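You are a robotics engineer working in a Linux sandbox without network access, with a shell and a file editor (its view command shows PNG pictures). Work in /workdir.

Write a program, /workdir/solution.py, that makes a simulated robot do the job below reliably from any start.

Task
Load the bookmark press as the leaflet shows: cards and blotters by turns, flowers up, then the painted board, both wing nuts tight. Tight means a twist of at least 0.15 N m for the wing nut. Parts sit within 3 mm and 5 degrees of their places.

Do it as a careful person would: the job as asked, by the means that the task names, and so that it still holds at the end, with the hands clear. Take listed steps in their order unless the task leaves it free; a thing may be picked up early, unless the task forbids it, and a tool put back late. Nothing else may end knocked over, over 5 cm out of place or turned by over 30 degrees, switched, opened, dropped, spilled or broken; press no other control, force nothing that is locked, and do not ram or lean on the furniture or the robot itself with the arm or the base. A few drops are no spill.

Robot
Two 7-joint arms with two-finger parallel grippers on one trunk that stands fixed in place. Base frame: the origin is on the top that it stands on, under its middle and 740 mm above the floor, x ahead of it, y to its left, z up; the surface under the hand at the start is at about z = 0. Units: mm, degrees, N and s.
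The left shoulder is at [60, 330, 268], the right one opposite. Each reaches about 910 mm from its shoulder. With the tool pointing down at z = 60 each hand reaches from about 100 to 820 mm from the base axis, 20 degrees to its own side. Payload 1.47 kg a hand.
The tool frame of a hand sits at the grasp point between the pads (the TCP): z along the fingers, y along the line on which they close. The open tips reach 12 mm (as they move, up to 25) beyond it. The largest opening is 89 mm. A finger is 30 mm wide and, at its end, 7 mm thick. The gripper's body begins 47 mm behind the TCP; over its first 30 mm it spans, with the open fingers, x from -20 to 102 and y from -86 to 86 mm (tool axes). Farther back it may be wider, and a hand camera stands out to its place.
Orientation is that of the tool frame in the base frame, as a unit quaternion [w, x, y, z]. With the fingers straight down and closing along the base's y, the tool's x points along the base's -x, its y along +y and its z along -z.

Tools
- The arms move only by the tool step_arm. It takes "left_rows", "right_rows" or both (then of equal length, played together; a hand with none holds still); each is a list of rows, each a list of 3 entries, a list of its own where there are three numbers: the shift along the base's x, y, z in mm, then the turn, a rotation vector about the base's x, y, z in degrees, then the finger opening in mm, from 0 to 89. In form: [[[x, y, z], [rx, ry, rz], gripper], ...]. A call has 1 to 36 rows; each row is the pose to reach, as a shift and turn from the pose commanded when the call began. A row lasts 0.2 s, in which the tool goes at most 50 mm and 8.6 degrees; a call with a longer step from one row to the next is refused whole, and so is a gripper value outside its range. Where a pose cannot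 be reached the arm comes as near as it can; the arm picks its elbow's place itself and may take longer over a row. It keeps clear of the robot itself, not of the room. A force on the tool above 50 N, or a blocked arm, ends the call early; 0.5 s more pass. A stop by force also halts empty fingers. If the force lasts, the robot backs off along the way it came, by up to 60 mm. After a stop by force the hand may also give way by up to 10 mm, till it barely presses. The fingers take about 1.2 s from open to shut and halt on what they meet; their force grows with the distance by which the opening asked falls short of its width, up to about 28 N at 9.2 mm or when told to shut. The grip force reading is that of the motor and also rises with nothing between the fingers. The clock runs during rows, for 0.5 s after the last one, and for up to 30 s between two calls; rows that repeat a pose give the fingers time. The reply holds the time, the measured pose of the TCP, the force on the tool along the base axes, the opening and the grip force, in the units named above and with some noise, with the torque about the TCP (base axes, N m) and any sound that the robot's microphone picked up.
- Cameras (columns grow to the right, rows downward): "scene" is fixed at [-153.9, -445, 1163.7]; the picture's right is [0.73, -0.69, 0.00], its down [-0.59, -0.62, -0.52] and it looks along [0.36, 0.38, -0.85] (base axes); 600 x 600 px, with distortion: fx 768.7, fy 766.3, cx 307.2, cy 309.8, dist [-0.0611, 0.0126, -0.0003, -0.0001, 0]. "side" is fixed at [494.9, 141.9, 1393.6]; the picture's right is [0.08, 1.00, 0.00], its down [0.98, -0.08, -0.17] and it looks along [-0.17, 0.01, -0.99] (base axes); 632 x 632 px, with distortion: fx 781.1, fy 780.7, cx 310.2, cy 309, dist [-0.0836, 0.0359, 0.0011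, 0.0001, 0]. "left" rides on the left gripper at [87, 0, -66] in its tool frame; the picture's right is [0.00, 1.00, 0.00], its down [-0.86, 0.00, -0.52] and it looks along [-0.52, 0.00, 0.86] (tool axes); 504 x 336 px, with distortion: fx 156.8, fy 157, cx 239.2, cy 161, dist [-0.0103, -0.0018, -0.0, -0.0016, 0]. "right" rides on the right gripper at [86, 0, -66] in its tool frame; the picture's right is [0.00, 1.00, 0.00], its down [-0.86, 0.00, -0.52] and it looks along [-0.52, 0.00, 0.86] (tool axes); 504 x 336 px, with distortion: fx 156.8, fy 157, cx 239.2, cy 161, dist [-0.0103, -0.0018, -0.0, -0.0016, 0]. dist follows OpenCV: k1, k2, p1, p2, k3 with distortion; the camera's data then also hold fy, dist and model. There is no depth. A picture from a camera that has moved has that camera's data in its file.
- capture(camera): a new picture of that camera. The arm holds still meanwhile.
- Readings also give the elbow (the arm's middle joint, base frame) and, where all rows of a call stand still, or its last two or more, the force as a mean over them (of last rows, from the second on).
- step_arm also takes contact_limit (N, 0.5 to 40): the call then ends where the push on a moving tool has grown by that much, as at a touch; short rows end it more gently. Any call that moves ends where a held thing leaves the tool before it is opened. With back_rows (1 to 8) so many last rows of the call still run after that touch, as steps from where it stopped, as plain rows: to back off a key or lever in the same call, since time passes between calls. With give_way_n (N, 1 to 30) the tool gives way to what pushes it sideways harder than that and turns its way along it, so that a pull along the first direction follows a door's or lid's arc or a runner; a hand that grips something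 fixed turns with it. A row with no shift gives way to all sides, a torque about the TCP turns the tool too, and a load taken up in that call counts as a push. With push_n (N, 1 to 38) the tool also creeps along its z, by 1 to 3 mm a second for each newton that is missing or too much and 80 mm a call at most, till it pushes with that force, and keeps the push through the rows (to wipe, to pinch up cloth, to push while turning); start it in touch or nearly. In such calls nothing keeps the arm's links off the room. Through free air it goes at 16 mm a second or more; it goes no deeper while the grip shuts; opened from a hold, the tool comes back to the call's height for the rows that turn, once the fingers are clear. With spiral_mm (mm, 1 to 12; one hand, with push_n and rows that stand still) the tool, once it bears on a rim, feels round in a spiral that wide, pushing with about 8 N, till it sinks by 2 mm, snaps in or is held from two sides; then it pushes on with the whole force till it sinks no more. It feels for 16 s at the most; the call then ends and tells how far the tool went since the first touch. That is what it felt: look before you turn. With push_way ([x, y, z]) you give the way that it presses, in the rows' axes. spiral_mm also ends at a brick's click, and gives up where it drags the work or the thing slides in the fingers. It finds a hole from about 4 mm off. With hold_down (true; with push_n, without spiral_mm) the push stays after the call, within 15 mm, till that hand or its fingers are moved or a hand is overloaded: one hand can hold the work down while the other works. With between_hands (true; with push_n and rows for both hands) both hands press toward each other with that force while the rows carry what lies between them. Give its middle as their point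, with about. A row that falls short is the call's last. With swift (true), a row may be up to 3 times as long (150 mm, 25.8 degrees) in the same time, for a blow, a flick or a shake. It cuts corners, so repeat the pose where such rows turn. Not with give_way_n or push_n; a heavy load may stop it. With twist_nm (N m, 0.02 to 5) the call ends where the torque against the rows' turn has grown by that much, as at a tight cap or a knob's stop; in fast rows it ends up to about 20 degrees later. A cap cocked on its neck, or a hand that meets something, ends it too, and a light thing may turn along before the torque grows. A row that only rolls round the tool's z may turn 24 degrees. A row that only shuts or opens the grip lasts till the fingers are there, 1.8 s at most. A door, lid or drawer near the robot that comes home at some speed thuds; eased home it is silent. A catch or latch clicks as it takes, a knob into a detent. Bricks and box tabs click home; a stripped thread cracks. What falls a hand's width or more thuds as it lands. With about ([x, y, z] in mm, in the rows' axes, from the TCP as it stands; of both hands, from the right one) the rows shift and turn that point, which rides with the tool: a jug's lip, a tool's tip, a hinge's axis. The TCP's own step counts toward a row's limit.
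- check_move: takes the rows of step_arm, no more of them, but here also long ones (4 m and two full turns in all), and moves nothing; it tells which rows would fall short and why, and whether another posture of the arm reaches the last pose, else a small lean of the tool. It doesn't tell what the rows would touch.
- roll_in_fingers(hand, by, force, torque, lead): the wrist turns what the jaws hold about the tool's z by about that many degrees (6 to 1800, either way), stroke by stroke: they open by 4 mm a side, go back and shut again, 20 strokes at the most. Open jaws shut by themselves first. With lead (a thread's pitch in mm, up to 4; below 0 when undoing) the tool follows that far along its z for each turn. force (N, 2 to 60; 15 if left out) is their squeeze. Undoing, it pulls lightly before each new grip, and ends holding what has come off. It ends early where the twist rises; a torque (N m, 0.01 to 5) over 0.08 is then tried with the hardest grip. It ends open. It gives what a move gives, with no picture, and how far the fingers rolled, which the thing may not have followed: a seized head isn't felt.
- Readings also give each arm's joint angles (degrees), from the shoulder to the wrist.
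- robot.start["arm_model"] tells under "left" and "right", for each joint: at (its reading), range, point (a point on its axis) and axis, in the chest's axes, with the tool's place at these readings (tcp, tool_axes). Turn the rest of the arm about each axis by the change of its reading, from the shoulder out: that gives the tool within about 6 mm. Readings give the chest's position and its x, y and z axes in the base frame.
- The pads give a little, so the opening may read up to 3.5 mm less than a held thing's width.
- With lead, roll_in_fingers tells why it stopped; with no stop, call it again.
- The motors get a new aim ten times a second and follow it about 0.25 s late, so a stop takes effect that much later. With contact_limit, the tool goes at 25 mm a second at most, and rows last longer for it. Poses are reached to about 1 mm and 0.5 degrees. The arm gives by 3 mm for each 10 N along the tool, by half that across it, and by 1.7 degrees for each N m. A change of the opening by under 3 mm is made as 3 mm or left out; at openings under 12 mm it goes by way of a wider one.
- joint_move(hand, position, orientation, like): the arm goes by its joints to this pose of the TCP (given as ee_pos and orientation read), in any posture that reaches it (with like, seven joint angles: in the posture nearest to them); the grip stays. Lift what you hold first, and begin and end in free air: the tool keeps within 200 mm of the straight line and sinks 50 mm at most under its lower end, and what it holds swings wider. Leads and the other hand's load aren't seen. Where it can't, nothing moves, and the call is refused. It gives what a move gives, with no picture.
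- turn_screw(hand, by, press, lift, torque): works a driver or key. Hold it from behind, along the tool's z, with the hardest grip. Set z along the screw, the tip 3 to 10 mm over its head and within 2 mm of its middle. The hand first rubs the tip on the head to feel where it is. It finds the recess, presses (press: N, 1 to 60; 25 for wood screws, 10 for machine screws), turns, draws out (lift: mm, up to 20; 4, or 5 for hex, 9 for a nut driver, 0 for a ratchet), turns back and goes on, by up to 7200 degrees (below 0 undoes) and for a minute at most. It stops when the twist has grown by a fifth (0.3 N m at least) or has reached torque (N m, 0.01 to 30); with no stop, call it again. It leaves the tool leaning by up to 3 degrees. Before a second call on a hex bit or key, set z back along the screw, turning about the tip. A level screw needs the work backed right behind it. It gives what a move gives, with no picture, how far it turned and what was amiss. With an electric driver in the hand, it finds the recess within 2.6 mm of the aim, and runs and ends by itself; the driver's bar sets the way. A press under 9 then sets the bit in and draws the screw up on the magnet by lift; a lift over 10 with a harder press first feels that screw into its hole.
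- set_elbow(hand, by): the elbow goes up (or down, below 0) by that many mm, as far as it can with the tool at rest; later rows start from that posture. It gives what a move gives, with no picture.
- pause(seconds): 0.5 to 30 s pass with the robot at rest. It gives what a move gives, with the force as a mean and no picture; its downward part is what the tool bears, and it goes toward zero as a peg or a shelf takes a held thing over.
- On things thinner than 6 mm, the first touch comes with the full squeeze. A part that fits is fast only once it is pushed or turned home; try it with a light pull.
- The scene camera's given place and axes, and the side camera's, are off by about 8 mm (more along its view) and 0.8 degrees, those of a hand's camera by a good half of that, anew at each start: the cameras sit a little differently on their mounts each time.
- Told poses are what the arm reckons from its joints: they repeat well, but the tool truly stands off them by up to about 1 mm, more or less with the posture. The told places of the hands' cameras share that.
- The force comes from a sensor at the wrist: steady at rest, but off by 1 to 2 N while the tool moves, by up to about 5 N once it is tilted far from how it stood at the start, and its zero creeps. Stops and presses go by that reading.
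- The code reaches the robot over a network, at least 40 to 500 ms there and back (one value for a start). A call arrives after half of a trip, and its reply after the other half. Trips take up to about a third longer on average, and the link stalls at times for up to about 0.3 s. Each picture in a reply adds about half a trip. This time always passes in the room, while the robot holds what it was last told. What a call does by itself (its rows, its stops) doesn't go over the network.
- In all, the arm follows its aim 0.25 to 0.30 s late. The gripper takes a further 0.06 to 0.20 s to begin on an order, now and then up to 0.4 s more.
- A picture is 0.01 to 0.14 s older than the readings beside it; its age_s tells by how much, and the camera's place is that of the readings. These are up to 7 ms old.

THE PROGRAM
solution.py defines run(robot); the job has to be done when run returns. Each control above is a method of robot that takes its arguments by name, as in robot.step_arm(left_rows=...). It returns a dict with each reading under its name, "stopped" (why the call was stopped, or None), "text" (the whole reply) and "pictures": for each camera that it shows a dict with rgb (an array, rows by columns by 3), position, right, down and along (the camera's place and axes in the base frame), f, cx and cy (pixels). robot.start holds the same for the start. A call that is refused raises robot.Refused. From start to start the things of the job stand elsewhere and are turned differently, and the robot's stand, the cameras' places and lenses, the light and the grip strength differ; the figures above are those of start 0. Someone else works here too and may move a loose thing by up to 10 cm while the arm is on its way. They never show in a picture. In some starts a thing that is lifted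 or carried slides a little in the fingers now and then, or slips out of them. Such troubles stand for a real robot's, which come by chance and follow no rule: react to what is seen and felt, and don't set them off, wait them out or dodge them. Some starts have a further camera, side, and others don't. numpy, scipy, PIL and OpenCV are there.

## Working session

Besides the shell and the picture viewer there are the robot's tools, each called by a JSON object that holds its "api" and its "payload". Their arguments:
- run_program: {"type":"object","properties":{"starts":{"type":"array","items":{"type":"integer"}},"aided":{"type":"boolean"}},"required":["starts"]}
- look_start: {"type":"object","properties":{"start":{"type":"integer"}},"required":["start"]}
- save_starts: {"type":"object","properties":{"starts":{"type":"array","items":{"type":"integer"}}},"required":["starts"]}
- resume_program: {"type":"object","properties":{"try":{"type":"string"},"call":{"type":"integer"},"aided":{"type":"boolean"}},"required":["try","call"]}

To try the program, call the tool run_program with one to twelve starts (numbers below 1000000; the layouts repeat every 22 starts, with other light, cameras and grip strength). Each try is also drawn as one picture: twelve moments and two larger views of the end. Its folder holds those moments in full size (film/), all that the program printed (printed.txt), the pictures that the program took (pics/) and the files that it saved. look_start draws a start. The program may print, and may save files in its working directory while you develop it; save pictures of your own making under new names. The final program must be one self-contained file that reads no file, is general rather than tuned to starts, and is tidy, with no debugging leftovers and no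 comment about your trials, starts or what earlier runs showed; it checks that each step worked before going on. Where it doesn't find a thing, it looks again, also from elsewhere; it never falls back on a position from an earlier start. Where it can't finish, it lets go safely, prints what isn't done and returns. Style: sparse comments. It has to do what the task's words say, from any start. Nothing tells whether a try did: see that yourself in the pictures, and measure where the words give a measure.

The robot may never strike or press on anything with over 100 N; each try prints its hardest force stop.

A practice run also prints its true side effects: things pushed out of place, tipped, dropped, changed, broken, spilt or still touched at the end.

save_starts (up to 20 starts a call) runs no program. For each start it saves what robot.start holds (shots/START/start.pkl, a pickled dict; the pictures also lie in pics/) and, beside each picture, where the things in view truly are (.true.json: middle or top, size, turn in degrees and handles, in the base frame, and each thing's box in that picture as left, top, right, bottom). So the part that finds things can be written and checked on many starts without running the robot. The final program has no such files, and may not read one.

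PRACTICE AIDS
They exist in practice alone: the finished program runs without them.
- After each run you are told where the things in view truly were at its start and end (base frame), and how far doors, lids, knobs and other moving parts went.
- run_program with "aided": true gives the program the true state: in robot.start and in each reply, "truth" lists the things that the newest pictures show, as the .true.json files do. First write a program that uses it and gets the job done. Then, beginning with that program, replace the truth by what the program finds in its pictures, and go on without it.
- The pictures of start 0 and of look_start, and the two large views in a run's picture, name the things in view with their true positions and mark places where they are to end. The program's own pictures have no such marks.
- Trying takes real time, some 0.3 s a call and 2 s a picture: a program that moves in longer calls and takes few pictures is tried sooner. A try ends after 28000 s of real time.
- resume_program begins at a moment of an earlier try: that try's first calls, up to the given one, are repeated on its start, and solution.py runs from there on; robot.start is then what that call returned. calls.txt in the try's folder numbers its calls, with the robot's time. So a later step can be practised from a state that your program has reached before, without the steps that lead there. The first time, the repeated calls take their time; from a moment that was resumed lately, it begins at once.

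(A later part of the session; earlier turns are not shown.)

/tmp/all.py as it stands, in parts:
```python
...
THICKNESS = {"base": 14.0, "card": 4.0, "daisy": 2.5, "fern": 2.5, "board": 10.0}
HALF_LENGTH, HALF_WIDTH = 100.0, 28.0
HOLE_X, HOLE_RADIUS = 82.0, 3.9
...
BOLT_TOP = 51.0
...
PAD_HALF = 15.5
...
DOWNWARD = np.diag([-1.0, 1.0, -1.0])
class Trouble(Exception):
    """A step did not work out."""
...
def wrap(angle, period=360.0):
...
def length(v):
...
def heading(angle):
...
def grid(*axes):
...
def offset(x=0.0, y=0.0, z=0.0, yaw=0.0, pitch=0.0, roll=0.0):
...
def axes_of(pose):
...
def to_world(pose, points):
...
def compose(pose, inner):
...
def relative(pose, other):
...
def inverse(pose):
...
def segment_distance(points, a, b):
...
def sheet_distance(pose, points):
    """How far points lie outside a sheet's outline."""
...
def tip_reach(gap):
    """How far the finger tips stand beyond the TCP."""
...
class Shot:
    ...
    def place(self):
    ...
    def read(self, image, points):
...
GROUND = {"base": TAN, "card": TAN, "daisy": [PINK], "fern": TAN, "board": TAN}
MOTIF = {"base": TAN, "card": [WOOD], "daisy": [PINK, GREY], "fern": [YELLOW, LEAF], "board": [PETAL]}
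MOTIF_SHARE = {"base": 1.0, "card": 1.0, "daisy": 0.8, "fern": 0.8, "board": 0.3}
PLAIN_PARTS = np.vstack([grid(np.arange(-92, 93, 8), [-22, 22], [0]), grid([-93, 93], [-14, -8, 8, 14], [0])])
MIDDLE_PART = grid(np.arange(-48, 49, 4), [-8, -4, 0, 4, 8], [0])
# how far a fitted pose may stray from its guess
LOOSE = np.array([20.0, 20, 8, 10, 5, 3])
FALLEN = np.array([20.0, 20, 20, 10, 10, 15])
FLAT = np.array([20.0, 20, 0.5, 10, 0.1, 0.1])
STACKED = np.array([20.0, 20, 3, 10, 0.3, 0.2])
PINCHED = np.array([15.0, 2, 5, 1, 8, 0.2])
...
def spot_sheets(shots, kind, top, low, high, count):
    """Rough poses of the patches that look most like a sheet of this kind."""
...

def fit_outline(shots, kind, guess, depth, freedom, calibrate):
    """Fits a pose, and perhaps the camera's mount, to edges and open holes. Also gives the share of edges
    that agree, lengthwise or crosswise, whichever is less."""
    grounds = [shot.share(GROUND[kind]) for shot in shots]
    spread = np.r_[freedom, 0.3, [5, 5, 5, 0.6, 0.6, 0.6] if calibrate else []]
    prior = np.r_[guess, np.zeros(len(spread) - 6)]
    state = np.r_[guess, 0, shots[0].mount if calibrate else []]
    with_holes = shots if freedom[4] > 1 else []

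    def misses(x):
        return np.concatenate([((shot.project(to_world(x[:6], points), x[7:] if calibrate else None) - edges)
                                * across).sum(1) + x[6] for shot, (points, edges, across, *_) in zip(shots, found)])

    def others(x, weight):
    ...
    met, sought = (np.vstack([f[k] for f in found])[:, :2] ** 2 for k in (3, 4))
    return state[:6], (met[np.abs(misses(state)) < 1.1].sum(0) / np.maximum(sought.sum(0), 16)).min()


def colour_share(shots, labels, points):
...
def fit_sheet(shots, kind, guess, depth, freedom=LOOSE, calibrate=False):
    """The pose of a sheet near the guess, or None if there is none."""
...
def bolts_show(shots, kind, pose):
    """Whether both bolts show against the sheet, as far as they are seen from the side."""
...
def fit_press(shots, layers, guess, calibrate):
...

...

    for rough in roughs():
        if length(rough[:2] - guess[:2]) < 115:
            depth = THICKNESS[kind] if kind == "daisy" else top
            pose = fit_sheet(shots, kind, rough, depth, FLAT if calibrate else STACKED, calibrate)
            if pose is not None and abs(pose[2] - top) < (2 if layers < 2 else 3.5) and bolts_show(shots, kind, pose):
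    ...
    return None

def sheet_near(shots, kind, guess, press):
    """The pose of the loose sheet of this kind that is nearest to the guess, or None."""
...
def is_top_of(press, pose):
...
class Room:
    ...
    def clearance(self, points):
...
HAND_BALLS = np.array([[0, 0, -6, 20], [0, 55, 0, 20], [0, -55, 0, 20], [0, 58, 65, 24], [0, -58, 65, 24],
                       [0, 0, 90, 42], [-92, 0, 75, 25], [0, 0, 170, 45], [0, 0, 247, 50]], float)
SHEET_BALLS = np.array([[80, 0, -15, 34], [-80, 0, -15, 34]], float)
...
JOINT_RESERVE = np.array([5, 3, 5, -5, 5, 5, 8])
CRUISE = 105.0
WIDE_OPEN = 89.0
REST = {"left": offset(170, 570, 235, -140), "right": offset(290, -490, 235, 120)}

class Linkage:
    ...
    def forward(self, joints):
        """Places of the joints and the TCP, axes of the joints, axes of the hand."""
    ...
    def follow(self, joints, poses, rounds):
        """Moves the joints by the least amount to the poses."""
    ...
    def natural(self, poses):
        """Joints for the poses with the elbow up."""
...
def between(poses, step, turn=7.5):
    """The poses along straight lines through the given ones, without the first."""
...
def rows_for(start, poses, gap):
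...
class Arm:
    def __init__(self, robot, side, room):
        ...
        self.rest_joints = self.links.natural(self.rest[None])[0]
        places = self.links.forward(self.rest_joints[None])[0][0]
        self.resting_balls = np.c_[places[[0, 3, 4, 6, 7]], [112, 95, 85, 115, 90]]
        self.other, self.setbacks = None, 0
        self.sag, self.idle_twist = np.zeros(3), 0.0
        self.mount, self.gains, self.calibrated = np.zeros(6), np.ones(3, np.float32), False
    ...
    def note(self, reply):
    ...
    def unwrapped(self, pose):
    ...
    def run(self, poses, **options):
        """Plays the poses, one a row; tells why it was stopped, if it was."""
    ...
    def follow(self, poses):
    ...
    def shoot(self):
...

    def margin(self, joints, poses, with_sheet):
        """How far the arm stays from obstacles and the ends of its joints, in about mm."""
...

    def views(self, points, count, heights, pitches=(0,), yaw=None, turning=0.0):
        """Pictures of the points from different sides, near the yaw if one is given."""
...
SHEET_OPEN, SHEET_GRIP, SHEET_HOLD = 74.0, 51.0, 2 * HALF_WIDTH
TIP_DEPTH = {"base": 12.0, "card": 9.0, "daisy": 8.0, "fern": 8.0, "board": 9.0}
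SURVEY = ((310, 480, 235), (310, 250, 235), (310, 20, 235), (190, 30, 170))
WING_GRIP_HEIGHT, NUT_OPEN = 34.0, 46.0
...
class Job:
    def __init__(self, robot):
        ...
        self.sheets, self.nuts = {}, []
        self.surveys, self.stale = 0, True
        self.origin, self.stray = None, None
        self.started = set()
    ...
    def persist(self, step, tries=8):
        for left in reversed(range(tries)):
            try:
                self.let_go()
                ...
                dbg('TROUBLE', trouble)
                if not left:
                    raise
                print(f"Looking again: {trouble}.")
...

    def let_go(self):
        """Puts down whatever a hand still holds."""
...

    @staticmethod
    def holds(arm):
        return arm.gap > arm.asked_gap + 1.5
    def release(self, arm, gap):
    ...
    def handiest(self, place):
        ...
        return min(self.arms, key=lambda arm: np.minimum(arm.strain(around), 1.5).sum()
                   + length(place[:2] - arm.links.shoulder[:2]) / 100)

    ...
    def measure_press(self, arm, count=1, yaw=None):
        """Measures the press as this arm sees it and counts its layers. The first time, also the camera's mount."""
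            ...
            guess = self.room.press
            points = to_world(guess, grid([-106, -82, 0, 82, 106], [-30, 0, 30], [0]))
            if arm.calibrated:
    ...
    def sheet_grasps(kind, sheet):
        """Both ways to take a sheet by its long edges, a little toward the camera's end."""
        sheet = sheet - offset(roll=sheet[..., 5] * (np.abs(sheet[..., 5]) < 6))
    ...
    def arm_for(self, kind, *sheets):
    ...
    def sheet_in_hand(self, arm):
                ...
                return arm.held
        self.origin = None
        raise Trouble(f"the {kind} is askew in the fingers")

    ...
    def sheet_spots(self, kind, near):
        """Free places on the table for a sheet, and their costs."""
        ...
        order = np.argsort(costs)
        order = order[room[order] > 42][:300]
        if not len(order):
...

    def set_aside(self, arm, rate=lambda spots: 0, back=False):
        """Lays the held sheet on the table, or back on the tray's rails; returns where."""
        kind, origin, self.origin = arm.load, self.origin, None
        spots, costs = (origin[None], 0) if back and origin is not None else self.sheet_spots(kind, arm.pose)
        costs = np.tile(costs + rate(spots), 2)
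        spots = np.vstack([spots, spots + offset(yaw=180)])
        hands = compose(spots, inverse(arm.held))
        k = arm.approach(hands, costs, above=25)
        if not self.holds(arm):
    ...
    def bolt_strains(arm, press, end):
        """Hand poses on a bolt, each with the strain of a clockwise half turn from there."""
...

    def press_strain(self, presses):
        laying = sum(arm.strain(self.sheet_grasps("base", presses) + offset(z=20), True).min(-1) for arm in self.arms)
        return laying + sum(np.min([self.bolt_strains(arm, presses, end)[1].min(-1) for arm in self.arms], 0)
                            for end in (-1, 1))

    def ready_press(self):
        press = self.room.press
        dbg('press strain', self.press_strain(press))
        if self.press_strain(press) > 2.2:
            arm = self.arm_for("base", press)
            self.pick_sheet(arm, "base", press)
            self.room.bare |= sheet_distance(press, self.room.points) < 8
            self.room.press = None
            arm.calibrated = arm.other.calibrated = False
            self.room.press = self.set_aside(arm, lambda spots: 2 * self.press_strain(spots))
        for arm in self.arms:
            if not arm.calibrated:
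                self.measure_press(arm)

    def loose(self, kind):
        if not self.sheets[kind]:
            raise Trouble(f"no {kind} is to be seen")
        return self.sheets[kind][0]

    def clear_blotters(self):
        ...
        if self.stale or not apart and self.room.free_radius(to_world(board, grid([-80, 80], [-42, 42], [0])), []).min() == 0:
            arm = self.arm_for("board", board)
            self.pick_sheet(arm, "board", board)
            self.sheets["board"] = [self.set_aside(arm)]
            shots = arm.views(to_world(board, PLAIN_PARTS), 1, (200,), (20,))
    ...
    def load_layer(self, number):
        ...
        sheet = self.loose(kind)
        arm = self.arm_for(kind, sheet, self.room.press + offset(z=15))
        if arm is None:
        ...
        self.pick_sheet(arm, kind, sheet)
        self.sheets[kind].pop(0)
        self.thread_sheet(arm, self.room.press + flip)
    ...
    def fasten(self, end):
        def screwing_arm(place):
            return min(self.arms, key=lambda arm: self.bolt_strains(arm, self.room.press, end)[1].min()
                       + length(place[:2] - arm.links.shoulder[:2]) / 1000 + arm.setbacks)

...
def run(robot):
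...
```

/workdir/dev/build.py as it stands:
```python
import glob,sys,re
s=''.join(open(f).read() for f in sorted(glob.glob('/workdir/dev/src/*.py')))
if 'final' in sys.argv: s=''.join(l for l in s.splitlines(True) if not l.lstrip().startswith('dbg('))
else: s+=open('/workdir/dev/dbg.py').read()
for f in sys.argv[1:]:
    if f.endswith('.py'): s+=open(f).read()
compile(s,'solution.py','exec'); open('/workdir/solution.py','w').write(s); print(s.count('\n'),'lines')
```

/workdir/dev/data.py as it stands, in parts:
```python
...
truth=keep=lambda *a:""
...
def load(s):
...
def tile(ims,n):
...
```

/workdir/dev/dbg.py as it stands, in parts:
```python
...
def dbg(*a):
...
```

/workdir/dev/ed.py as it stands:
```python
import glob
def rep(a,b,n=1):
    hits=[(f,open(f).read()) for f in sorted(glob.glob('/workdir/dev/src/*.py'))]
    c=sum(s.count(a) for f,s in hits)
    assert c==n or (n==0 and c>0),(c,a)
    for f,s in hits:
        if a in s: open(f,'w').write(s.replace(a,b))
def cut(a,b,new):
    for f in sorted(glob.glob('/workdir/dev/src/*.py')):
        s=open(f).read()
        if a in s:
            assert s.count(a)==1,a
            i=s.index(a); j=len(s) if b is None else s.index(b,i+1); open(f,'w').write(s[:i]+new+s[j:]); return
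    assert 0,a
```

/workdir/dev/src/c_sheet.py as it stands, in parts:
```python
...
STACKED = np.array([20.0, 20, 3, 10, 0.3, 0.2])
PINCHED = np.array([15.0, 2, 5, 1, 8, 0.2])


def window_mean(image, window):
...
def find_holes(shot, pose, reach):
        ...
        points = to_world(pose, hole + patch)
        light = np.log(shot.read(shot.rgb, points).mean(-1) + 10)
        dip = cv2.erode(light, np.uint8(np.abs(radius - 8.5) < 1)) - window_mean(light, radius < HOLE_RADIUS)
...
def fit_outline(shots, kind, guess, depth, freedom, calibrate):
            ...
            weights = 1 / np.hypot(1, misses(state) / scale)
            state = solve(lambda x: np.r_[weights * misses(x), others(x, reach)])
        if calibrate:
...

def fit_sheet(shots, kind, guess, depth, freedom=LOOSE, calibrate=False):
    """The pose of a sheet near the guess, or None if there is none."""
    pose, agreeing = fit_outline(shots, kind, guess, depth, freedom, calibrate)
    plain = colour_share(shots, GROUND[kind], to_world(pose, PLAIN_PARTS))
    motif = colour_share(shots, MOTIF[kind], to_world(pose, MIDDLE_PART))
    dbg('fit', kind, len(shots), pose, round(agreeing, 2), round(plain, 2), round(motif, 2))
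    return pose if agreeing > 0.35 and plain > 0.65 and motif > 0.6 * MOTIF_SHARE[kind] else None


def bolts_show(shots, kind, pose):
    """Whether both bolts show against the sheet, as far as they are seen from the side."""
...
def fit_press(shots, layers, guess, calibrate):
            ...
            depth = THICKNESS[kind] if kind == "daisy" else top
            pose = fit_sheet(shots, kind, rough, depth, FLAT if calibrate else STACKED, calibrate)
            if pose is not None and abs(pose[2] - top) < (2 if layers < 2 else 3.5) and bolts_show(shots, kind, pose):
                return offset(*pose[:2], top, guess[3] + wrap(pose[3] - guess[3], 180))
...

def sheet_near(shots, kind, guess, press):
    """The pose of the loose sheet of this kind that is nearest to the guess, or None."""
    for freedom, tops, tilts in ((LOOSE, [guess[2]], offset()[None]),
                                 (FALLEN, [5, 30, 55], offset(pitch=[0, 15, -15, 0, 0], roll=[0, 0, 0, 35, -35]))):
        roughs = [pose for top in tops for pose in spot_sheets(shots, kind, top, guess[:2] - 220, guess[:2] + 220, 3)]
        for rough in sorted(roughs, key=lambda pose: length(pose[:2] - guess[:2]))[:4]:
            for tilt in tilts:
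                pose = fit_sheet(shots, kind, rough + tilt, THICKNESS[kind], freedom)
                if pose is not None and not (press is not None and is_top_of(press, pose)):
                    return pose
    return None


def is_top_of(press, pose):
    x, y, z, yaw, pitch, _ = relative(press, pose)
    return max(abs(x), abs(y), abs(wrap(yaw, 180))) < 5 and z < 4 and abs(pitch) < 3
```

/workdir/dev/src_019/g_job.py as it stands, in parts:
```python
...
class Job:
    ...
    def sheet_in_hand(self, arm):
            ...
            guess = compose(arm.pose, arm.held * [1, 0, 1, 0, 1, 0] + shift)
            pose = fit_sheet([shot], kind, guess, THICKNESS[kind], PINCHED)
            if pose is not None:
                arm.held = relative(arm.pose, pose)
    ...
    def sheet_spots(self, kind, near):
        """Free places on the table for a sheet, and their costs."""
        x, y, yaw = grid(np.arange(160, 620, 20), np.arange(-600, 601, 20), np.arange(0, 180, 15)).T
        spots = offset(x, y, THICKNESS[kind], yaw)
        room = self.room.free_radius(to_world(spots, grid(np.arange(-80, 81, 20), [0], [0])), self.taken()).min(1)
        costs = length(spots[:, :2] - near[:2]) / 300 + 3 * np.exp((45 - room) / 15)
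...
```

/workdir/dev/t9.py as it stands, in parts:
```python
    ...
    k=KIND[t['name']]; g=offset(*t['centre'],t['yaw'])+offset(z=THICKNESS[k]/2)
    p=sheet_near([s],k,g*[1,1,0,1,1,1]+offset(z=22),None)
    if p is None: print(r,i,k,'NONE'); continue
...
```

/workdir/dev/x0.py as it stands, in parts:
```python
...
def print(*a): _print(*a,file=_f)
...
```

View /workdir/dev/m0.png

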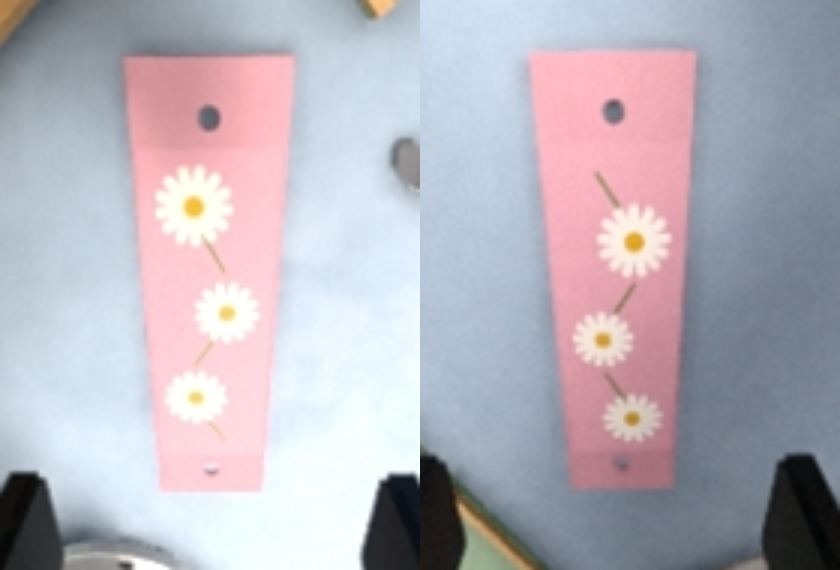

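```bash
cd /workdir && python - <<'E'
exec(open('dev/ed.py').read())
rep("np.log(shot.read(shot.rgb, points).mean(-1) + 10)","np.log(shot.read(shot.rgb, points)[..., 0] + 10)")
rep("others(x, reach)])","others(x, reach / 2)])")
cut('def fit_sheet(','def bolts_show(','''def fit_sheet(shots, kind, guess, depth, freedom=LOOSE, calibrate=False):
    """The pose of a sheet near the guess, and how well it fits, from 0 to 1."""
    pose, agreeing = fit_outline(shots, kind, guess, depth, freedom, calibrate)
    plain = colour_share(shots, GROUND[kind], to_world(pose, PLAIN_PARTS))
    motif = colour_share(shots, MOTIF[kind], to_world(pose, MIDDLE_PART))
    dbg('fit', kind, len(shots), pose, round(agreeing, 2), round(plain, 2), round(motif, 2))
    return pose, agreeing * (plain > 0.65 and motif > 0.6 * MOTIF_SHARE[kind] and pose[2] > -2)


''')
rep('''            pose = fit_sheet(shots, kind, rough, depth, FLAT if calibrate else STACKED, calibrate)
            if pose is not None and abs''','''            pose, fit = fit_sheet(shots, kind, rough, depth, FLAT if calibrate else STACKED, calibrate)
            if fit > FAIR_FIT and abs''')
cut('def sheet_near(','def is_top_of(','''def sheet_near(shots, kind, guess, press):
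    """The pose of a loose sheet of this kind at or near the guess, or None."""
    def spotted(top):
        poses = spot_sheets(shots, kind, top, guess[:2] - 220, guess[:2] + 220, 3)
        return sorted(poses, key=lambda pose: length(pose[:2] - guess[:2]))

    def roughs():
        yield guess, LOOSE
        for top in (guess[2], 5, 30, 55):
            for pose in spotted(top)[:1]:
                for tilt in offset(pitch=[0, 15, -15, 0, 0], roll=[0, 0, 0, 35, -35])[:5 if top == 30 else 1]:
                    yield pose + tilt, FALLEN

    best, best_fit = None, FAIR_FIT
    for rough, freedom in roughs():
        pose, fit = fit_sheet(shots, kind, rough, THICKNESS[kind], freedom)
        if fit > best_fit and not (press is not None and is_top_of(press, pose)):
            best, best_fit = pose, fit + 0.05
        if best_fit > 0.8:
            break
    return best


''')
rep('''PINCHED = np.array([15.0, 2, 5, 1, 8, 0.2])
''','''PINCHED = np.array([15.0, 2, 5, 1, 8, 0.2])
FAIR_FIT = 0.35
''')
rep('''            pose = fit_sheet([shot], kind, guess, THICKNESS[kind], PINCHED)
            if pose is not None:''','''            pose, fit = fit_sheet([shot], kind, guess, THICKNESS[kind], PINCHED)
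            if fit > FAIR_FIT:''')
E
sed -i 's/g\*\[1,1,0,1,1,1\]+offset(z=22)/g*[1,1,0,1,1,1]+offset(z=22)+np.random.default_rng(i).normal(0,[5,5,0,3,0,0])/; s/^    k=KIND/    if abs(s.hand[2]-110)<1 or abs(s.hand[2]-130)<1: continue\n    k=KIND/' dev/t9.py; time python dev/t9.py
```

```text
018_start18 20 board 125.0 [-0.4  -0.22  2.48 -0.01  1.3 ] 5
018_start7 71 card 125.0 [ 0.93 -0.17 -1.9  -0.02  0.23] 0
019_start18 20 board 126.0 [-0.42  0.15  2.2   0.02  1.31] 5
019_start18 74 daisy 124.0 [-1.48 -0.35 -1.31  0.27 -6.77] 17
019_start18 75 daisy 77.0 [-1.36  0.03 -0.4   0.38 -3.64] 17
019_start18 86 daisy 125.0 [-1.61 -0.02 -1.47  0.28 -6.95] 17
019_start18 97 daisy 125.0 [-1.73 -0.07 -0.9   0.29 -6.03] 17
019_start18 108 daisy 125.0 [-1.26 -0.12 -1.44  0.26 -6.19] 17
019_start18 119 daisy 125.0 [-1.63 -0.02 -1.42  0.31 -5.77] 17
019_start5 67 card 88.0 [-1.12 -0.99  2.11  0.02 12.59] 0
222 [0.35 0.31 0.5  0.19 0.4 ] [0.57 0.42 0.8  0.31 1.44]
real	1m44.383s
user	1m42.483s
sys	0m1.837s
```

```bash
cd /workdir && python - <<'E'
exec(open('dev/ed.py').read())
# vision
rep('''def fit_outline(shots, kind, guess, depth, freedom, calibrate):
    """Fits a pose, and perhaps the camera's mount, to edges and open holes. Also gives the share of edges
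    that agree, lengthwise or crosswise, whichever is less."""
''','''def fit_outline(shots, kind, guess, freedom, bolted, calibrate):
    """Fits a pose, and perhaps the camera's mount, to edges and open holes. Also gives the share of them
    that agree, lengthwise or crosswise, whichever is less."""
    depth = guess[2] if bolted and kind != "daisy" else THICKNESS[kind]
''')
rep("with_holes = shots if freedom[4] > 1 else []","with_holes = [] if bolted else shots")
rep('''    return state[:6], (met[np.abs(misses(state)) < 1.1].sum(0) / np.maximum(sought.sum(0), 16)).min()''',
'''    agreeing = met[np.abs(misses(state)) < 1.1].sum(0) + [10 * sum(len(points) for points, _ in holes), 0]
    return state[:6], (agreeing / np.maximum(sought.sum(0), 16)).min()''')
rep("def fit_sheet(shots, kind, guess, depth, freedom=LOOSE, calibrate=False):","def fit_sheet(shots, kind, guess, freedom, bolted=False, calibrate=False):")
rep("fit_outline(shots, kind, guess, depth, freedom, calibrate)\n    plain","fit_outline(shots, kind, guess, freedom, bolted, calibrate)\n    plain")
rep('''            depth = THICKNESS[kind] if kind == "daisy" else top
            pose, fit = fit_sheet(shots, kind, rough, depth, FLAT if calibrate else STACKED, calibrate)''',
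'''            pose, fit = fit_sheet(shots, kind, rough, FLAT if calibrate else STACKED, True, calibrate)''')
rep("fit_sheet([shot], kind, guess, THICKNESS[kind], PINCHED)","fit_sheet([shot], kind, guess, PINCHED)")
rep("yield guess, LOOSE","yield guess"); rep("yield pose + tilt, FALLEN","yield pose + tilt")
rep('''    for rough, freedom in roughs():
        pose, fit = fit_sheet(shots, kind, rough, THICKNESS[kind], freedom)
        if fit > best_fit and not (press is not None and is_top_of(press, pose)):''','''    for rough in roughs():
        pose, fit = fit_sheet(shots, kind, rough, LOOSE, kind == "base")
        if fit > best_fit and (kind == "base" or not is_top_of(press, pose)):''')
rep('''LOOSE = np.array([20.0, 20, 8, 10, 5, 3])
FALLEN = np.array([20.0, 20, 20, 10, 10, 15])''','''LOOSE = np.array([20.0, 20, 15, 10, 8, 8])''')
rep('''MIDDLE_PART =''','''WHOLE_SHEET = grid([-106, -HOLE_X, 0, HOLE_X, 106], [-30, 0, 30], [0])
MIDDLE_PART =''')

# arms
rep('''REST = {"left": offset(170, 570, 235, -140), "right": offset(290, -490, 235, 120)}''','''REST = {"left": offset(330, 600, 330, -135), "right": offset(385, -515, 330, 150)}''')
rep('''        places = self.links.forward(self.rest_joints[None])[0][0]
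        self.resting_balls = np.c_[places[[0, 3, 4, 6, 7]], [112, 95, 85, 115, 90]]
        self.other, self.setbacks = None, 0
''','''        self.resting_line = self.links.forward(self.rest_joints[None])[0][0, [0, 2, 4, 6, 7]]
        self.other = None
''')
rep('''CRUISE = 105.0''','''OTHER_ARM_RADIUS = 125.0
CRUISE = 105.0''')
cut('    def margin(self','    def views(','''    def margins(self, poses, with_sheet):
        """How far, in about mm, the arm stays from obstacles, and from where the robot itself would halt."""
        joints = self.links.natural(poses)
        places, _, hand = self.links.forward(joints)
        balls = np.vstack([HAND_BALLS, SHEET_BALLS]) if with_sheet else HAND_BALLS
        elbow, wrist = places[:, 3:4], places[:, 4:5]
        centres = np.concatenate([to_world(poses, balls[:, :3]), wrist, (wrist + elbow) / 2], 1)
        radii = np.r_[balls[:, 3], 55, 55]
        clear = self.room.clearance(centres)
        if self.room.press is not None:
            at_work = sheet_distance(self.room.press, poses[:, None, :3]) < 0
            off_press = np.maximum(sheet_distance(self.room.press, centres), centres[..., 2] - BOLT_TOP - 12)
            off_press[:, len(HAND_BALLS):len(balls)] += 15
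            clear = np.minimum(clear, off_press + 1000 * at_work)
        line = self.other.resting_line
        apart = segment_distance(centres[:, :, None], line[:-1], line[1:]).min(2) - OTHER_ARM_RADIUS
        slack = np.minimum(joints - self.links.low, self.links.high - joints) - JOINT_RESERVE
        missed = (length(places[:, 7] - poses[:, :3]) > 3) | (np.abs(hand - axes_of(poses)).max((1, 2)) > 0.03)
        own = np.minimum.reduce([(apart - radii).min(1), (slack * [1, 1, 1, 3, 1, 1, 1]).min(1), joints[:, 3] - 35])
        return (clear - radii).min(1), own - 1000 * missed

    def strain(self, poses, with_sheet=False):
        """A cost for each pose that grows near obstacles, and is infinite where the arm can't go."""
        room, own = self.margins(poses.reshape(-1, 6), with_sheet)
        strain = np.exp(-np.clip(np.minimum(room, own), -20, 100) / 12)
        return np.where((room > 0) & (own > -15), strain, np.inf).reshape(poses.shape[:-1])

    def route(self, goal, above, insist=False):
        """Poses that lead to just above the goal, from where it can be reached; or None."""
        ways = []
        near = self.unwrapped(goal)
        for end in (near, near - offset(yaw=360 * np.sign(near[3] - self.aim[3]))):
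            first, last = (p + offset(z=max(0, CRUISE - p[2])) for p in (self.aim, end + offset(z=above)))
            out, back = (offset(350, p[1], p[2] + 30, p[3]) for p in (first, last))
            for vias in ([], [out], [back], [out, back]):
                path = between([self.aim, first, *vias, last, end + offset(z=above)], 45)
                room, own = self.margins(np.vstack([self.pose, path]), self.load in THICKNESS)
                if insist or room.min() > min(0, room[0]) - 10:
                    cost = len(path) + 5 * np.exp(-np.maximum(-30, own) / 15).sum() + 5 * np.exp(-room / 8).sum()
                    ways.append((cost, np.vstack([path, end])))
        paths = [path for _, path in sorted(ways, key=lambda way: way[0])]
        for path in paths:
            checked = path[np.abs(path[:, 3] - self.aim[3]) < 320]
            rows = rows_for(self.aim, checked[::-(len(checked) // 36 + 1)][::-1], self.asked_gap)
            if f"{self.side} hand would fall short" not in self.robot.check_move(**{self.side + "_rows": rows}):
                return path[:-1]
        dbg('no route', self.side, goal, len(paths), self.joints)
        return paths[0][:-1] if insist else None

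    def approach(self, goals, costs=0, above=0):
        """Goes to, or to just above, the cheapest of the goals that it can reach; tells which."""
        self.other.park()
        way = length(goals[:, :3] - self.pose[:3]) / 1500 + np.abs(wrap(goals[:, 3] - self.pose[3])) / 600
        costs = costs + way + self.strain(goals, self.load in THICKNESS)
        for _ in range(2):
            left = costs.copy()
            for _ in range(min(8, np.isfinite(costs).sum())):
                k = left.argmin()
                path = self.route(goals[k], above)
                if path is not None:
                    self.follow(path)
                    self.raise_elbow()
                    return k
                left += 2 * (length(relative(goals[k], goals)) < 25)
                left[k] = np.inf
            self.park()
        raise Trouble(f"the {self.side} hand finds no way there")

    def raise_elbow(self):
        now, best = self.links.forward(np.vstack([self.joints, self.links.natural(self.pose[None])]))[0][:, 3]
        dbg('  elbow', self.joints, best - now)
        if best[2] - now[2] > 10:
            with suppress(self.robot.Refused):
                self.note(self.robot.set_elbow(hand=self.side, by=float(best[2] - now[2])))
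                dbg('  raised', self.joints, self.pose)

    def park(self):
        if length(relative(self.rest, self.pose)) > 10:
            self.run(self.route(self.rest, 0, insist=True))
        if np.abs(self.joints - self.rest_joints).max() > 25:
            x, y, z, w = Rotation.from_matrix(axes_of(self.rest) @ DOWNWARD).as_quat().tolist()
            dbg('reset', self.side, self.joints)
            with suppress(self.robot.Refused):
                self.note(self.robot.joint_move(hand=self.side, position=self.rest[:3].tolist(),
                                                orientation=[w, x, y, z], like=self.rest_joints.tolist()))

''')

# job
rep('''SURVEY = ((310, 480, 235), (310, 250, 235), (310, 20, 235), (190, 30, 170))''','''# yaw, shift toward the camera's end and pitch; the shifts keep the fingers off the trays' rails
GRASPS = np.array([offset(yaw=yaw, pitch=pitch) - shift * np.r_[heading(yaw), 0, 0, 0]
                   for yaw in (0, 180) for shift, pitch in ((4, 0), (24, 0), (74, 0), (74, -20))])
GRASP_COSTS = np.tile([0, 0.3, 1.2, 2.0], 2)
SURVEY = ((330, 480, 235), (340, 250, 235), (310, 20, 235), (190, 30, 170))''')
rep('''        self.surveys, self.stale = 0, True
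''','''        self.surveys, self.stale, self.setbacks = 0, True, 0
''')
rep('''        for left in reversed(range(tries)):
            try:''','''        for self.setbacks in range(tries):
            try:''')
rep("                if not left:\n","                if self.setbacks == tries - 1:\n")
rep('''    def let_go(self):''','''    def whim(self, *shape):
        """Random costs that grow with each setback, so that a failed choice isn't made again and again."""
        return 0.6 * self.setbacks * self.random.random(shape)

    def let_go(self):''')
rep("+ length(place[:2] - arm.links.shoulder[:2]) / 100)","+ length(place[:2] - arm.links.shoulder[:2]) / 100 + 2 * self.whim())")
rep("points = to_world(guess, grid([-106, -82, 0, 82, 106], [-30, 0, 30], [0]))","points = to_world(guess, WHOLE_SHEET)")
cut('''        """Both ways to take a sheet''','''    @staticmethod
    def pinch_sheet''','''        """The ways to take a sheet by its long edges."""
        sheet = sheet - offset(roll=sheet[..., 5] * (np.abs(sheet[..., 5]) < 6))
        reach = tip_reach(SHEET_HOLD)
        grasps = compose(sheet[..., None, :], GRASPS + offset(z=reach - TIP_DEPTH[kind]))
        tips = to_world(grasps, grid([-PAD_HALF, PAD_HALF], [-HALF_WIDTH, HALF_WIDTH], [-reach]))
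        return grasps + offset(z=np.maximum(0, 0.5 - tips[..., 2].min(-1)))

    def grasp_strains(self, arm, kind, sheet):
        return arm.strain(self.sheet_grasps(kind, sheet), True)

    def plan_pick(self, kind, sheet, target=None):
        """The better arm to take a sheet, perhaps to a target, and its cost of each grasp; or None."""
        plans = []
        for arm in self.arms:
            costs = GRASP_COSTS + self.whim(len(GRASPS)) / 3
            if target is not None:
                costs += np.tile(self.grasp_strains(arm, kind, target).reshape(2, -1).min(0), 2)
            least = (costs + self.grasp_strains(arm, kind, sheet)).min()
            plans.append((least + length(sheet[:2] - arm.links.shoulder[:2]) / 1000 + self.whim(), arm, costs))
        least, arm, costs = min(plans, key=lambda plan: plan[0])
        return (arm, costs) if np.isfinite(least) else None

    def close_in(self, arm, costs, kind, sheet):
        """Measures a sheet from two sides and goes above it; returns its pose and the grasp if it is still there."""
        for _ in range(4):
            yaw = sheet[3] + GRASPS[(costs + self.grasp_strains(arm, kind, sheet)).argmin(), 3]
            shots = arm.views(to_world(sheet, WHOLE_SHEET), 2, (110, 130, 150), yaw=yaw)
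            sheet = sheet_near(shots, kind, sheet, self.room.press)
            if sheet is None:
                raise Trouble(f"the {kind} is not where it was")
            dbg('sheet', sheet, truth(arm, kind, sheet))
            if sheet[2] < THICKNESS[kind] + 2:
                sheet[4:] = 0
            grasps = self.sheet_grasps(kind, sheet)
            arm.asked_gap = SHEET_OPEN
            grasp = grasps[arm.approach(grasps, costs, above=45)]
            again, fit = fit_sheet([arm.shoot()], kind, sheet, FLAT, kind == "base")
            if fit > FAIR_FIT and length(relative(sheet, again)) < 4:
                return sheet, grasp
        raise Trouble(f"the {kind} does not lie still")

    def pick_sheet(self, kind, sheet, plan=None):
        """Lifts a sheet; returns the arm that holds it."""
        plan = plan or self.plan_pick(kind, sheet)
        if plan is None:
            raise Trouble(f"the {kind} is out of reach")
        arm, costs = plan
        for _ in range(4):
            sheet, grasp = self.close_in(arm, costs, kind, sheet)
            self.pinch_sheet(arm, sheet, grasp)
            arm.load, arm.held = kind, relative(arm.pose, sheet)
            if abs(arm.held[3]) > 90:
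                arm.held = compose(arm.held, offset(yaw=180))
            arm.held *= [1, 0, 1, 0, 1, 0]
            if self.holds(arm):
                arm.run(between([arm.aim, arm.aim + offset(z=25)], 10))
            if self.holds(arm):
                self.origin = None if self.stale else sheet
                return arm
            self.release(arm, SHEET_OPEN)
        raise Trouble(f"the {kind} does not stay in the fingers")

''')
rep('''        self.origin = None
        raise Trouble(f"the {kind} is askew''','''        raise Trouble(f"the {kind} is askew''')
rep("order = order[room[order] > 42][:300]","order = order[room[order] > 42][:900]")
cut('    def set_aside(','        costs = np.tile(costs + rate','''    def set_aside(self, arm, rate=lambda spots: 0, back=False):
        """Lays the held sheet on the table, or back where it lay; returns where."""
        kind, origin, self.origin = arm.load, self.origin, None
        spots, costs = (origin[None], 0) if back and origin is not None else self.sheet_spots(kind, arm.pose)
''')
rep('''        spots = np.vstack([spots, spots + offset(yaw=180)])
        hands = compose(spots, inverse(arm.held))
        k = arm.approach(hands, costs, above=25)''','''        spots = np.vstack([spots, compose(spots, offset(yaw=180))])
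        hands = compose(spots, inverse(arm.held))
        k = arm.approach(hands, costs + 3 * (GRASP_COSTS + self.grasp_strains(arm, kind, spots)).min(-1), above=25)''')
cut('    def press_strain(','    def loose(','''    def press_strain(self, presses):
        ways = presses[..., None, :] + offset(z=30, yaw=[0, 180])
        laying = sum(arm.strain(ways, True).min(-1) for arm in self.arms)
        return laying + sum(np.min([self.bolt_strains(arm, presses, end)[1].min(-1) for arm in self.arms], 0)
                            for end in (-1, 1))

    def ready_press(self):
        press = self.room.press
        dbg('press strain', self.press_strain(press))
        if self.press_strain(press) > 0.9:
            arm = self.pick_sheet("base", press)
            self.room.bare |= sheet_distance(press, self.room.points) < 8
            self.room.press = None
            arm.calibrated = arm.other.calibrated = False
            self.room.press = self.set_aside(arm, lambda spots: 3 * self.press_strain(spots))
        for arm in self.arms:
            if not arm.calibrated:
                self.measure_press(arm)

''')
rep('''        return self.sheets[kind][0]
''','''        if self.setbacks > 1 and not self.stale:
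            self.sheets[kind].insert(0, self.sheets[kind].pop(self.setbacks % min(3, len(self.sheets[kind]))))
        return self.sheets[kind][0]
''')
rep('''            arm = self.arm_for("board", board)
            self.pick_sheet(arm, "board", board)
''','''            arm = self.pick_sheet("board", board)
''')
cut('''        arm = self.arm_for(kind, sheet, self.room.press''','''        self.sheets[kind].pop(0)''','''        target = self.room.press + offset(z=15)
        plan = self.plan_pick(kind, sheet, target)
        if plan is None:
            giver = self.pick_sheet(kind, sheet)
            plan = giver.other, GRASP_COSTS
            sheet = self.set_aside(giver, lambda spots: 3 * self.grasp_strains(giver.other, kind, spots)[:, 0])
        arm = plan[0]
        ways = target + offset(z=15, yaw=[0, 180])
        costs = arm.strain(ways, True) + np.minimum(arm.strain(ways + offset(z=70)), 2) + self.whim(2) / 3
        flip = offset(yaw=180 * costs.argmin())
        if not self.stale:
            self.measure_press(arm, yaw=ways[costs.argmin(), 3])
        self.pick_sheet(kind, sheet, plan)
''')
rep(" / 1000 + arm.setbacks)"," / 1000 + self.whim())")
E
cat > dev/t6.py <<'E'
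exec(open('dev/data.py').read())
import json
class R: Refused=IOError
for s in range(22):
    r=R(); r.start=pickle.load(open(f'shots/{s}/start.pkl','rb')); j=Job(r); th={}
    for f in glob.glob(f'shots/{s}/pics/*.true.json'):
        for t in json.load(open(f))['things']: th[(t['name'],tuple(t['centre']))]=t
    T=list(th.values()); get=lambda n:[t for t in T if n in t['name'] and 'tray' not in t['name']]
    L=get('leaflet')[0]['centre']; j.room.leaflet_foot=L[0]-96;j.room.leaflet_middle=L[1];j.room.leaflet_half=220
    if L[1]<0: j.room.wall=-890
    b=get('base')[0]; j.room.press=P=offset(*b['centre'][:2],14,b['yaw'])
    o=[s,P[[0,1,3]],round(float(j.press_strain(P)),2),[[round(float(j.bolt_strains(a,P,e)[1].min()),1) for a in j.arms] for e in(-1,1)]]
    for n in('base','card','daisy','fern','board'):
        w=n[0]+':'
        for t in get(n):
            sh=offset(*t['centre'],t['yaw']); p=j.plan_pick(n,sh)
            if p is None: w+='-'; continue
            c=p[1]+j.grasp_strains(p[0],n,sh); w+=p[0].side[0]+('(%d %.1f)'%(c.argmin()%4,c.min()) if c.min()>.25 else '')
        o.append(w)
    print(*o)
print([a.rest_joints for a in j.arms])
sys.argv=['x']; exec(open('dev/t8.py').read())
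j.room.press=None
for tag in('new','own'):
    P=np.array([a[7] for a in A if a[0]==tag and a[2]<300]); m=np.minimum(*j.arms[1].margins(P,False)); print(tag,np.percentile(m[m>-500],[2,10,25,50,75,90,98]))
E
python dev/t6.py
```

```text
0 [313. 151. -97.] 0.01 [[0.0, 0.0], [0.0, 0.0]] b:l c:l(1 0.6)ll d:r f:r b:r
1 [ 350.  131. -116.] 0.01 [[0.0, 0.0], [0.0, 0.0]] b:l c:l(0 0.3)ll d:r f:r b:r
2 [324.  97.  17.] 0.01 [[0.0, 0.0], [0.0, 0.0]] b:l c:lll d:r f:r b:r
3 [ 305.  145. -171.] 0.02 [[0.0, 0.0], [0.0, 0.0]] b:l c:lll d:r f:r b:r
4 [406. 124. 168.] 1.31 [[0.7, 0.7], [0.0, 0.0]] b:r(0 0.4) c:r(1 1.0)ll d:r f:r b:r
5 [ 72. 130.   1.] 1.4 [[inf, 0.6], [0.1, 0.1]] b:l(0 0.4) c:l(0 0.3)ll d:r f:r b:r
6 [121. 191.  21.] inf [[inf, inf], [inf, 0.9]] b:l(3 2.1) c:lll d:r f:r b:r
7 [292. 150. -17.] 0.14 [[0.1, 0.1], [0.0, 0.0]] b:l c:lll d:r f:r b:r
8 [231. 222.  94.] 1.63 [[0.0, 0.0], [inf, 1.1]] b:l(0 0.4) c:lll d:r f:r b:r(0 0.4)
9 [ 175. -132.    6.] 0.49 [[0.6, 0.4], [0.0, 0.0]] b:r c:lll d:r f:r b:r
10 [209. 113.  24.] 0.08 [[0.1, 0.1], [0.0, 0.0]] b:l c:l(0 0.4)ll d:r f:r b:r
11 [242. 171. -86.] 0.21 [[0.4, 0.1], [0.0, 0.0]] b:l c:lll d:r f:r b:r
12 [259. 121. 178.] 0.06 [[0.0, 0.0], [0.0, 0.1]] b:l c:lll d:r f:r b:r(1 0.5)
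13 [229. -92.  41.] 0.15 [[0.2, 0.1], [0.0, 0.0]] b:r c:lll d:r f:r b:r
14 [226. 199.  21.] 0.9 [[0.6, 1.2], [0.0, 0.0]] b:l c:lll d:r f:r b:l
15 [ 388. -115. -149.] 0.24 [[0.1, 0.1], [0.0, 0.0]] b:r c:lll d:r f:r b:r
16 [ 380.  106. -110.] 0.01 [[0.0, 0.0], [0.0, 0.0]] b:l c:l(1 0.9)ll d:r f:r b:r
17 [275. 200. -30.] 1.17 [[inf, 1.1], [0.0, 0.0]] b:l c:lll d:r f:r b:r
18 [ 349. -154.   91.] 0.01 [[0.0, 0.0], [0.0, 0.0]] b:r c:lll d:r f:r b:r
19 [373. 144. 126.] 0.41 [[0.2, 0.2], [0.0, 0.0]] b:l c:l(0 0.4)ll d:r f:r b:r
20 [289.  62.  15.] 0.01 [[0.0, 0.0], [0.0, 0.0]] b:l c:l(2 1.8)ll d:r f:r b:r
21 [ 374.  243. -144.] 0.08 [[0.0, inf], [0.0, 0.0]] b:l c:lll d:r f:r b:r(0 0.3)
[array([-44.96, -18.84,  -0.  , 119.23,  -0.  ,  79.61,   0.04]), array([-29.66, -20.32,   0.  , 120.51,  -0.  ,  79.82,   0.34])]Traceback (most recent call last):
  File "/workdir/dev/t6.py", line 23, in <module>
    j.room.press=None
    ^^^^^^
AttributeError: 'numpy.ndarray' object has no attribute 'room'
```

```bash
cd /workdir && python - <<'E'
exec(open('dev/ed.py').read())
rep('''        x, y, yaw = grid(np.arange(160, 620, 20), np.arange(-600, 601, 20), np.arange(0, 180, 15)).T
        spots = offset(x, y, THICKNESS[kind], yaw)
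''','''        x, y, yaw = grid(np.arange(100, 600, 20), np.arange(-620, 601, 20), np.arange(0, 180, 15)).T
        spots = offset(x + near[0] % 20, y + near[1] % 20, THICKNESS[kind], yaw + near[3])
''')
rep('''    def set_aside(self, arm, rate=lambda spots: 0, back=False):
        """Lays the held sheet on the table, or back where it lay; returns where."""
        kind, origin, self.origin = arm.load, self.origin, None
        spots, costs = (origin[None], 0) if back and origin is not None else self.sheet_spots(kind, arm.pose)
''','''    def set_aside(self, arm, rate=lambda spots: 0, back=False):
        """Lays the held sheet on the table, or back where it lay; returns where."""
        kind, origin, self.origin = arm.load, self.origin, None
        back &= origin is not None
        spots, costs = (origin[None], 0) if back else self.sheet_spots(kind, compose(arm.pose, arm.held))
''')
rep('''        press = self.room.press
        dbg('press strain', self.press_strain(press))
        if self.press_strain(press) > 0.9:
''','''        """Shifts the press, by as little as will do, if it stands too near the robot or the leaflet."""
        def rate(spots):
            far = (length(spots[:, :2] - press[:2]) > 46) | (np.abs(wrap(spots[:, 3] - press[3], 180)) > 20)
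            return np.r_[3 * self.press_strain(spots[:250]), np.full(len(spots[250:]), np.inf)] + 3 * far

        press = self.room.press
        dbg('press strain', self.press_strain(press))
        if self.press_strain(press) > 0.8:
''')
rep("self.set_aside(arm, lambda spots: 3 * self.press_strain(spots))","self.set_aside(arm, rate)")
E
sed -i 's/^sys.argv=\[.x.\]; exec/J=j; sys.argv=["x"]; exec/; s/^j.room.press=None/j=J; j.room.press=None/; s/for s in range(22)/for s in map(int,sys.argv[1:] or range(22))/' dev/t6.py; python dev/t6.py 0; python dev/build.py
```

```text
0 [313. 151. -97.] 0.01 [[0.0, 0.0], [0.0, 0.0]] b:l c:l(1 0.6)ll d:r f:r b:r
[array([-45.  , -18.87,   0.  , 119.26,  -0.  ,  79.62,   0.  ]), array([-29.65, -20.37,  -0.  , 120.54,  -0.  ,  79.83,   0.35])]
new [-45.64 -34.5  -18.05  -8.82  -1.91   3.97  11.56]
own [-26.1  -24.4  -20.27 -11.28  -0.51   8.5   17.36]
1555 lines
```

```bash
cd /workdir && python - <<'E'
exec(open('dev/ed.py').read())
rep("return np.r_[3 * self.press_strain(spots[:250]), np.full(len(spots[250:]), np.inf)] + 3 * far","return 3 * self.press_strain(spots) + 3 * far")
E
python dev/build.py; python -m pyflakes solution.py 2>/dev/null | head
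```

```text
1555 lines
```

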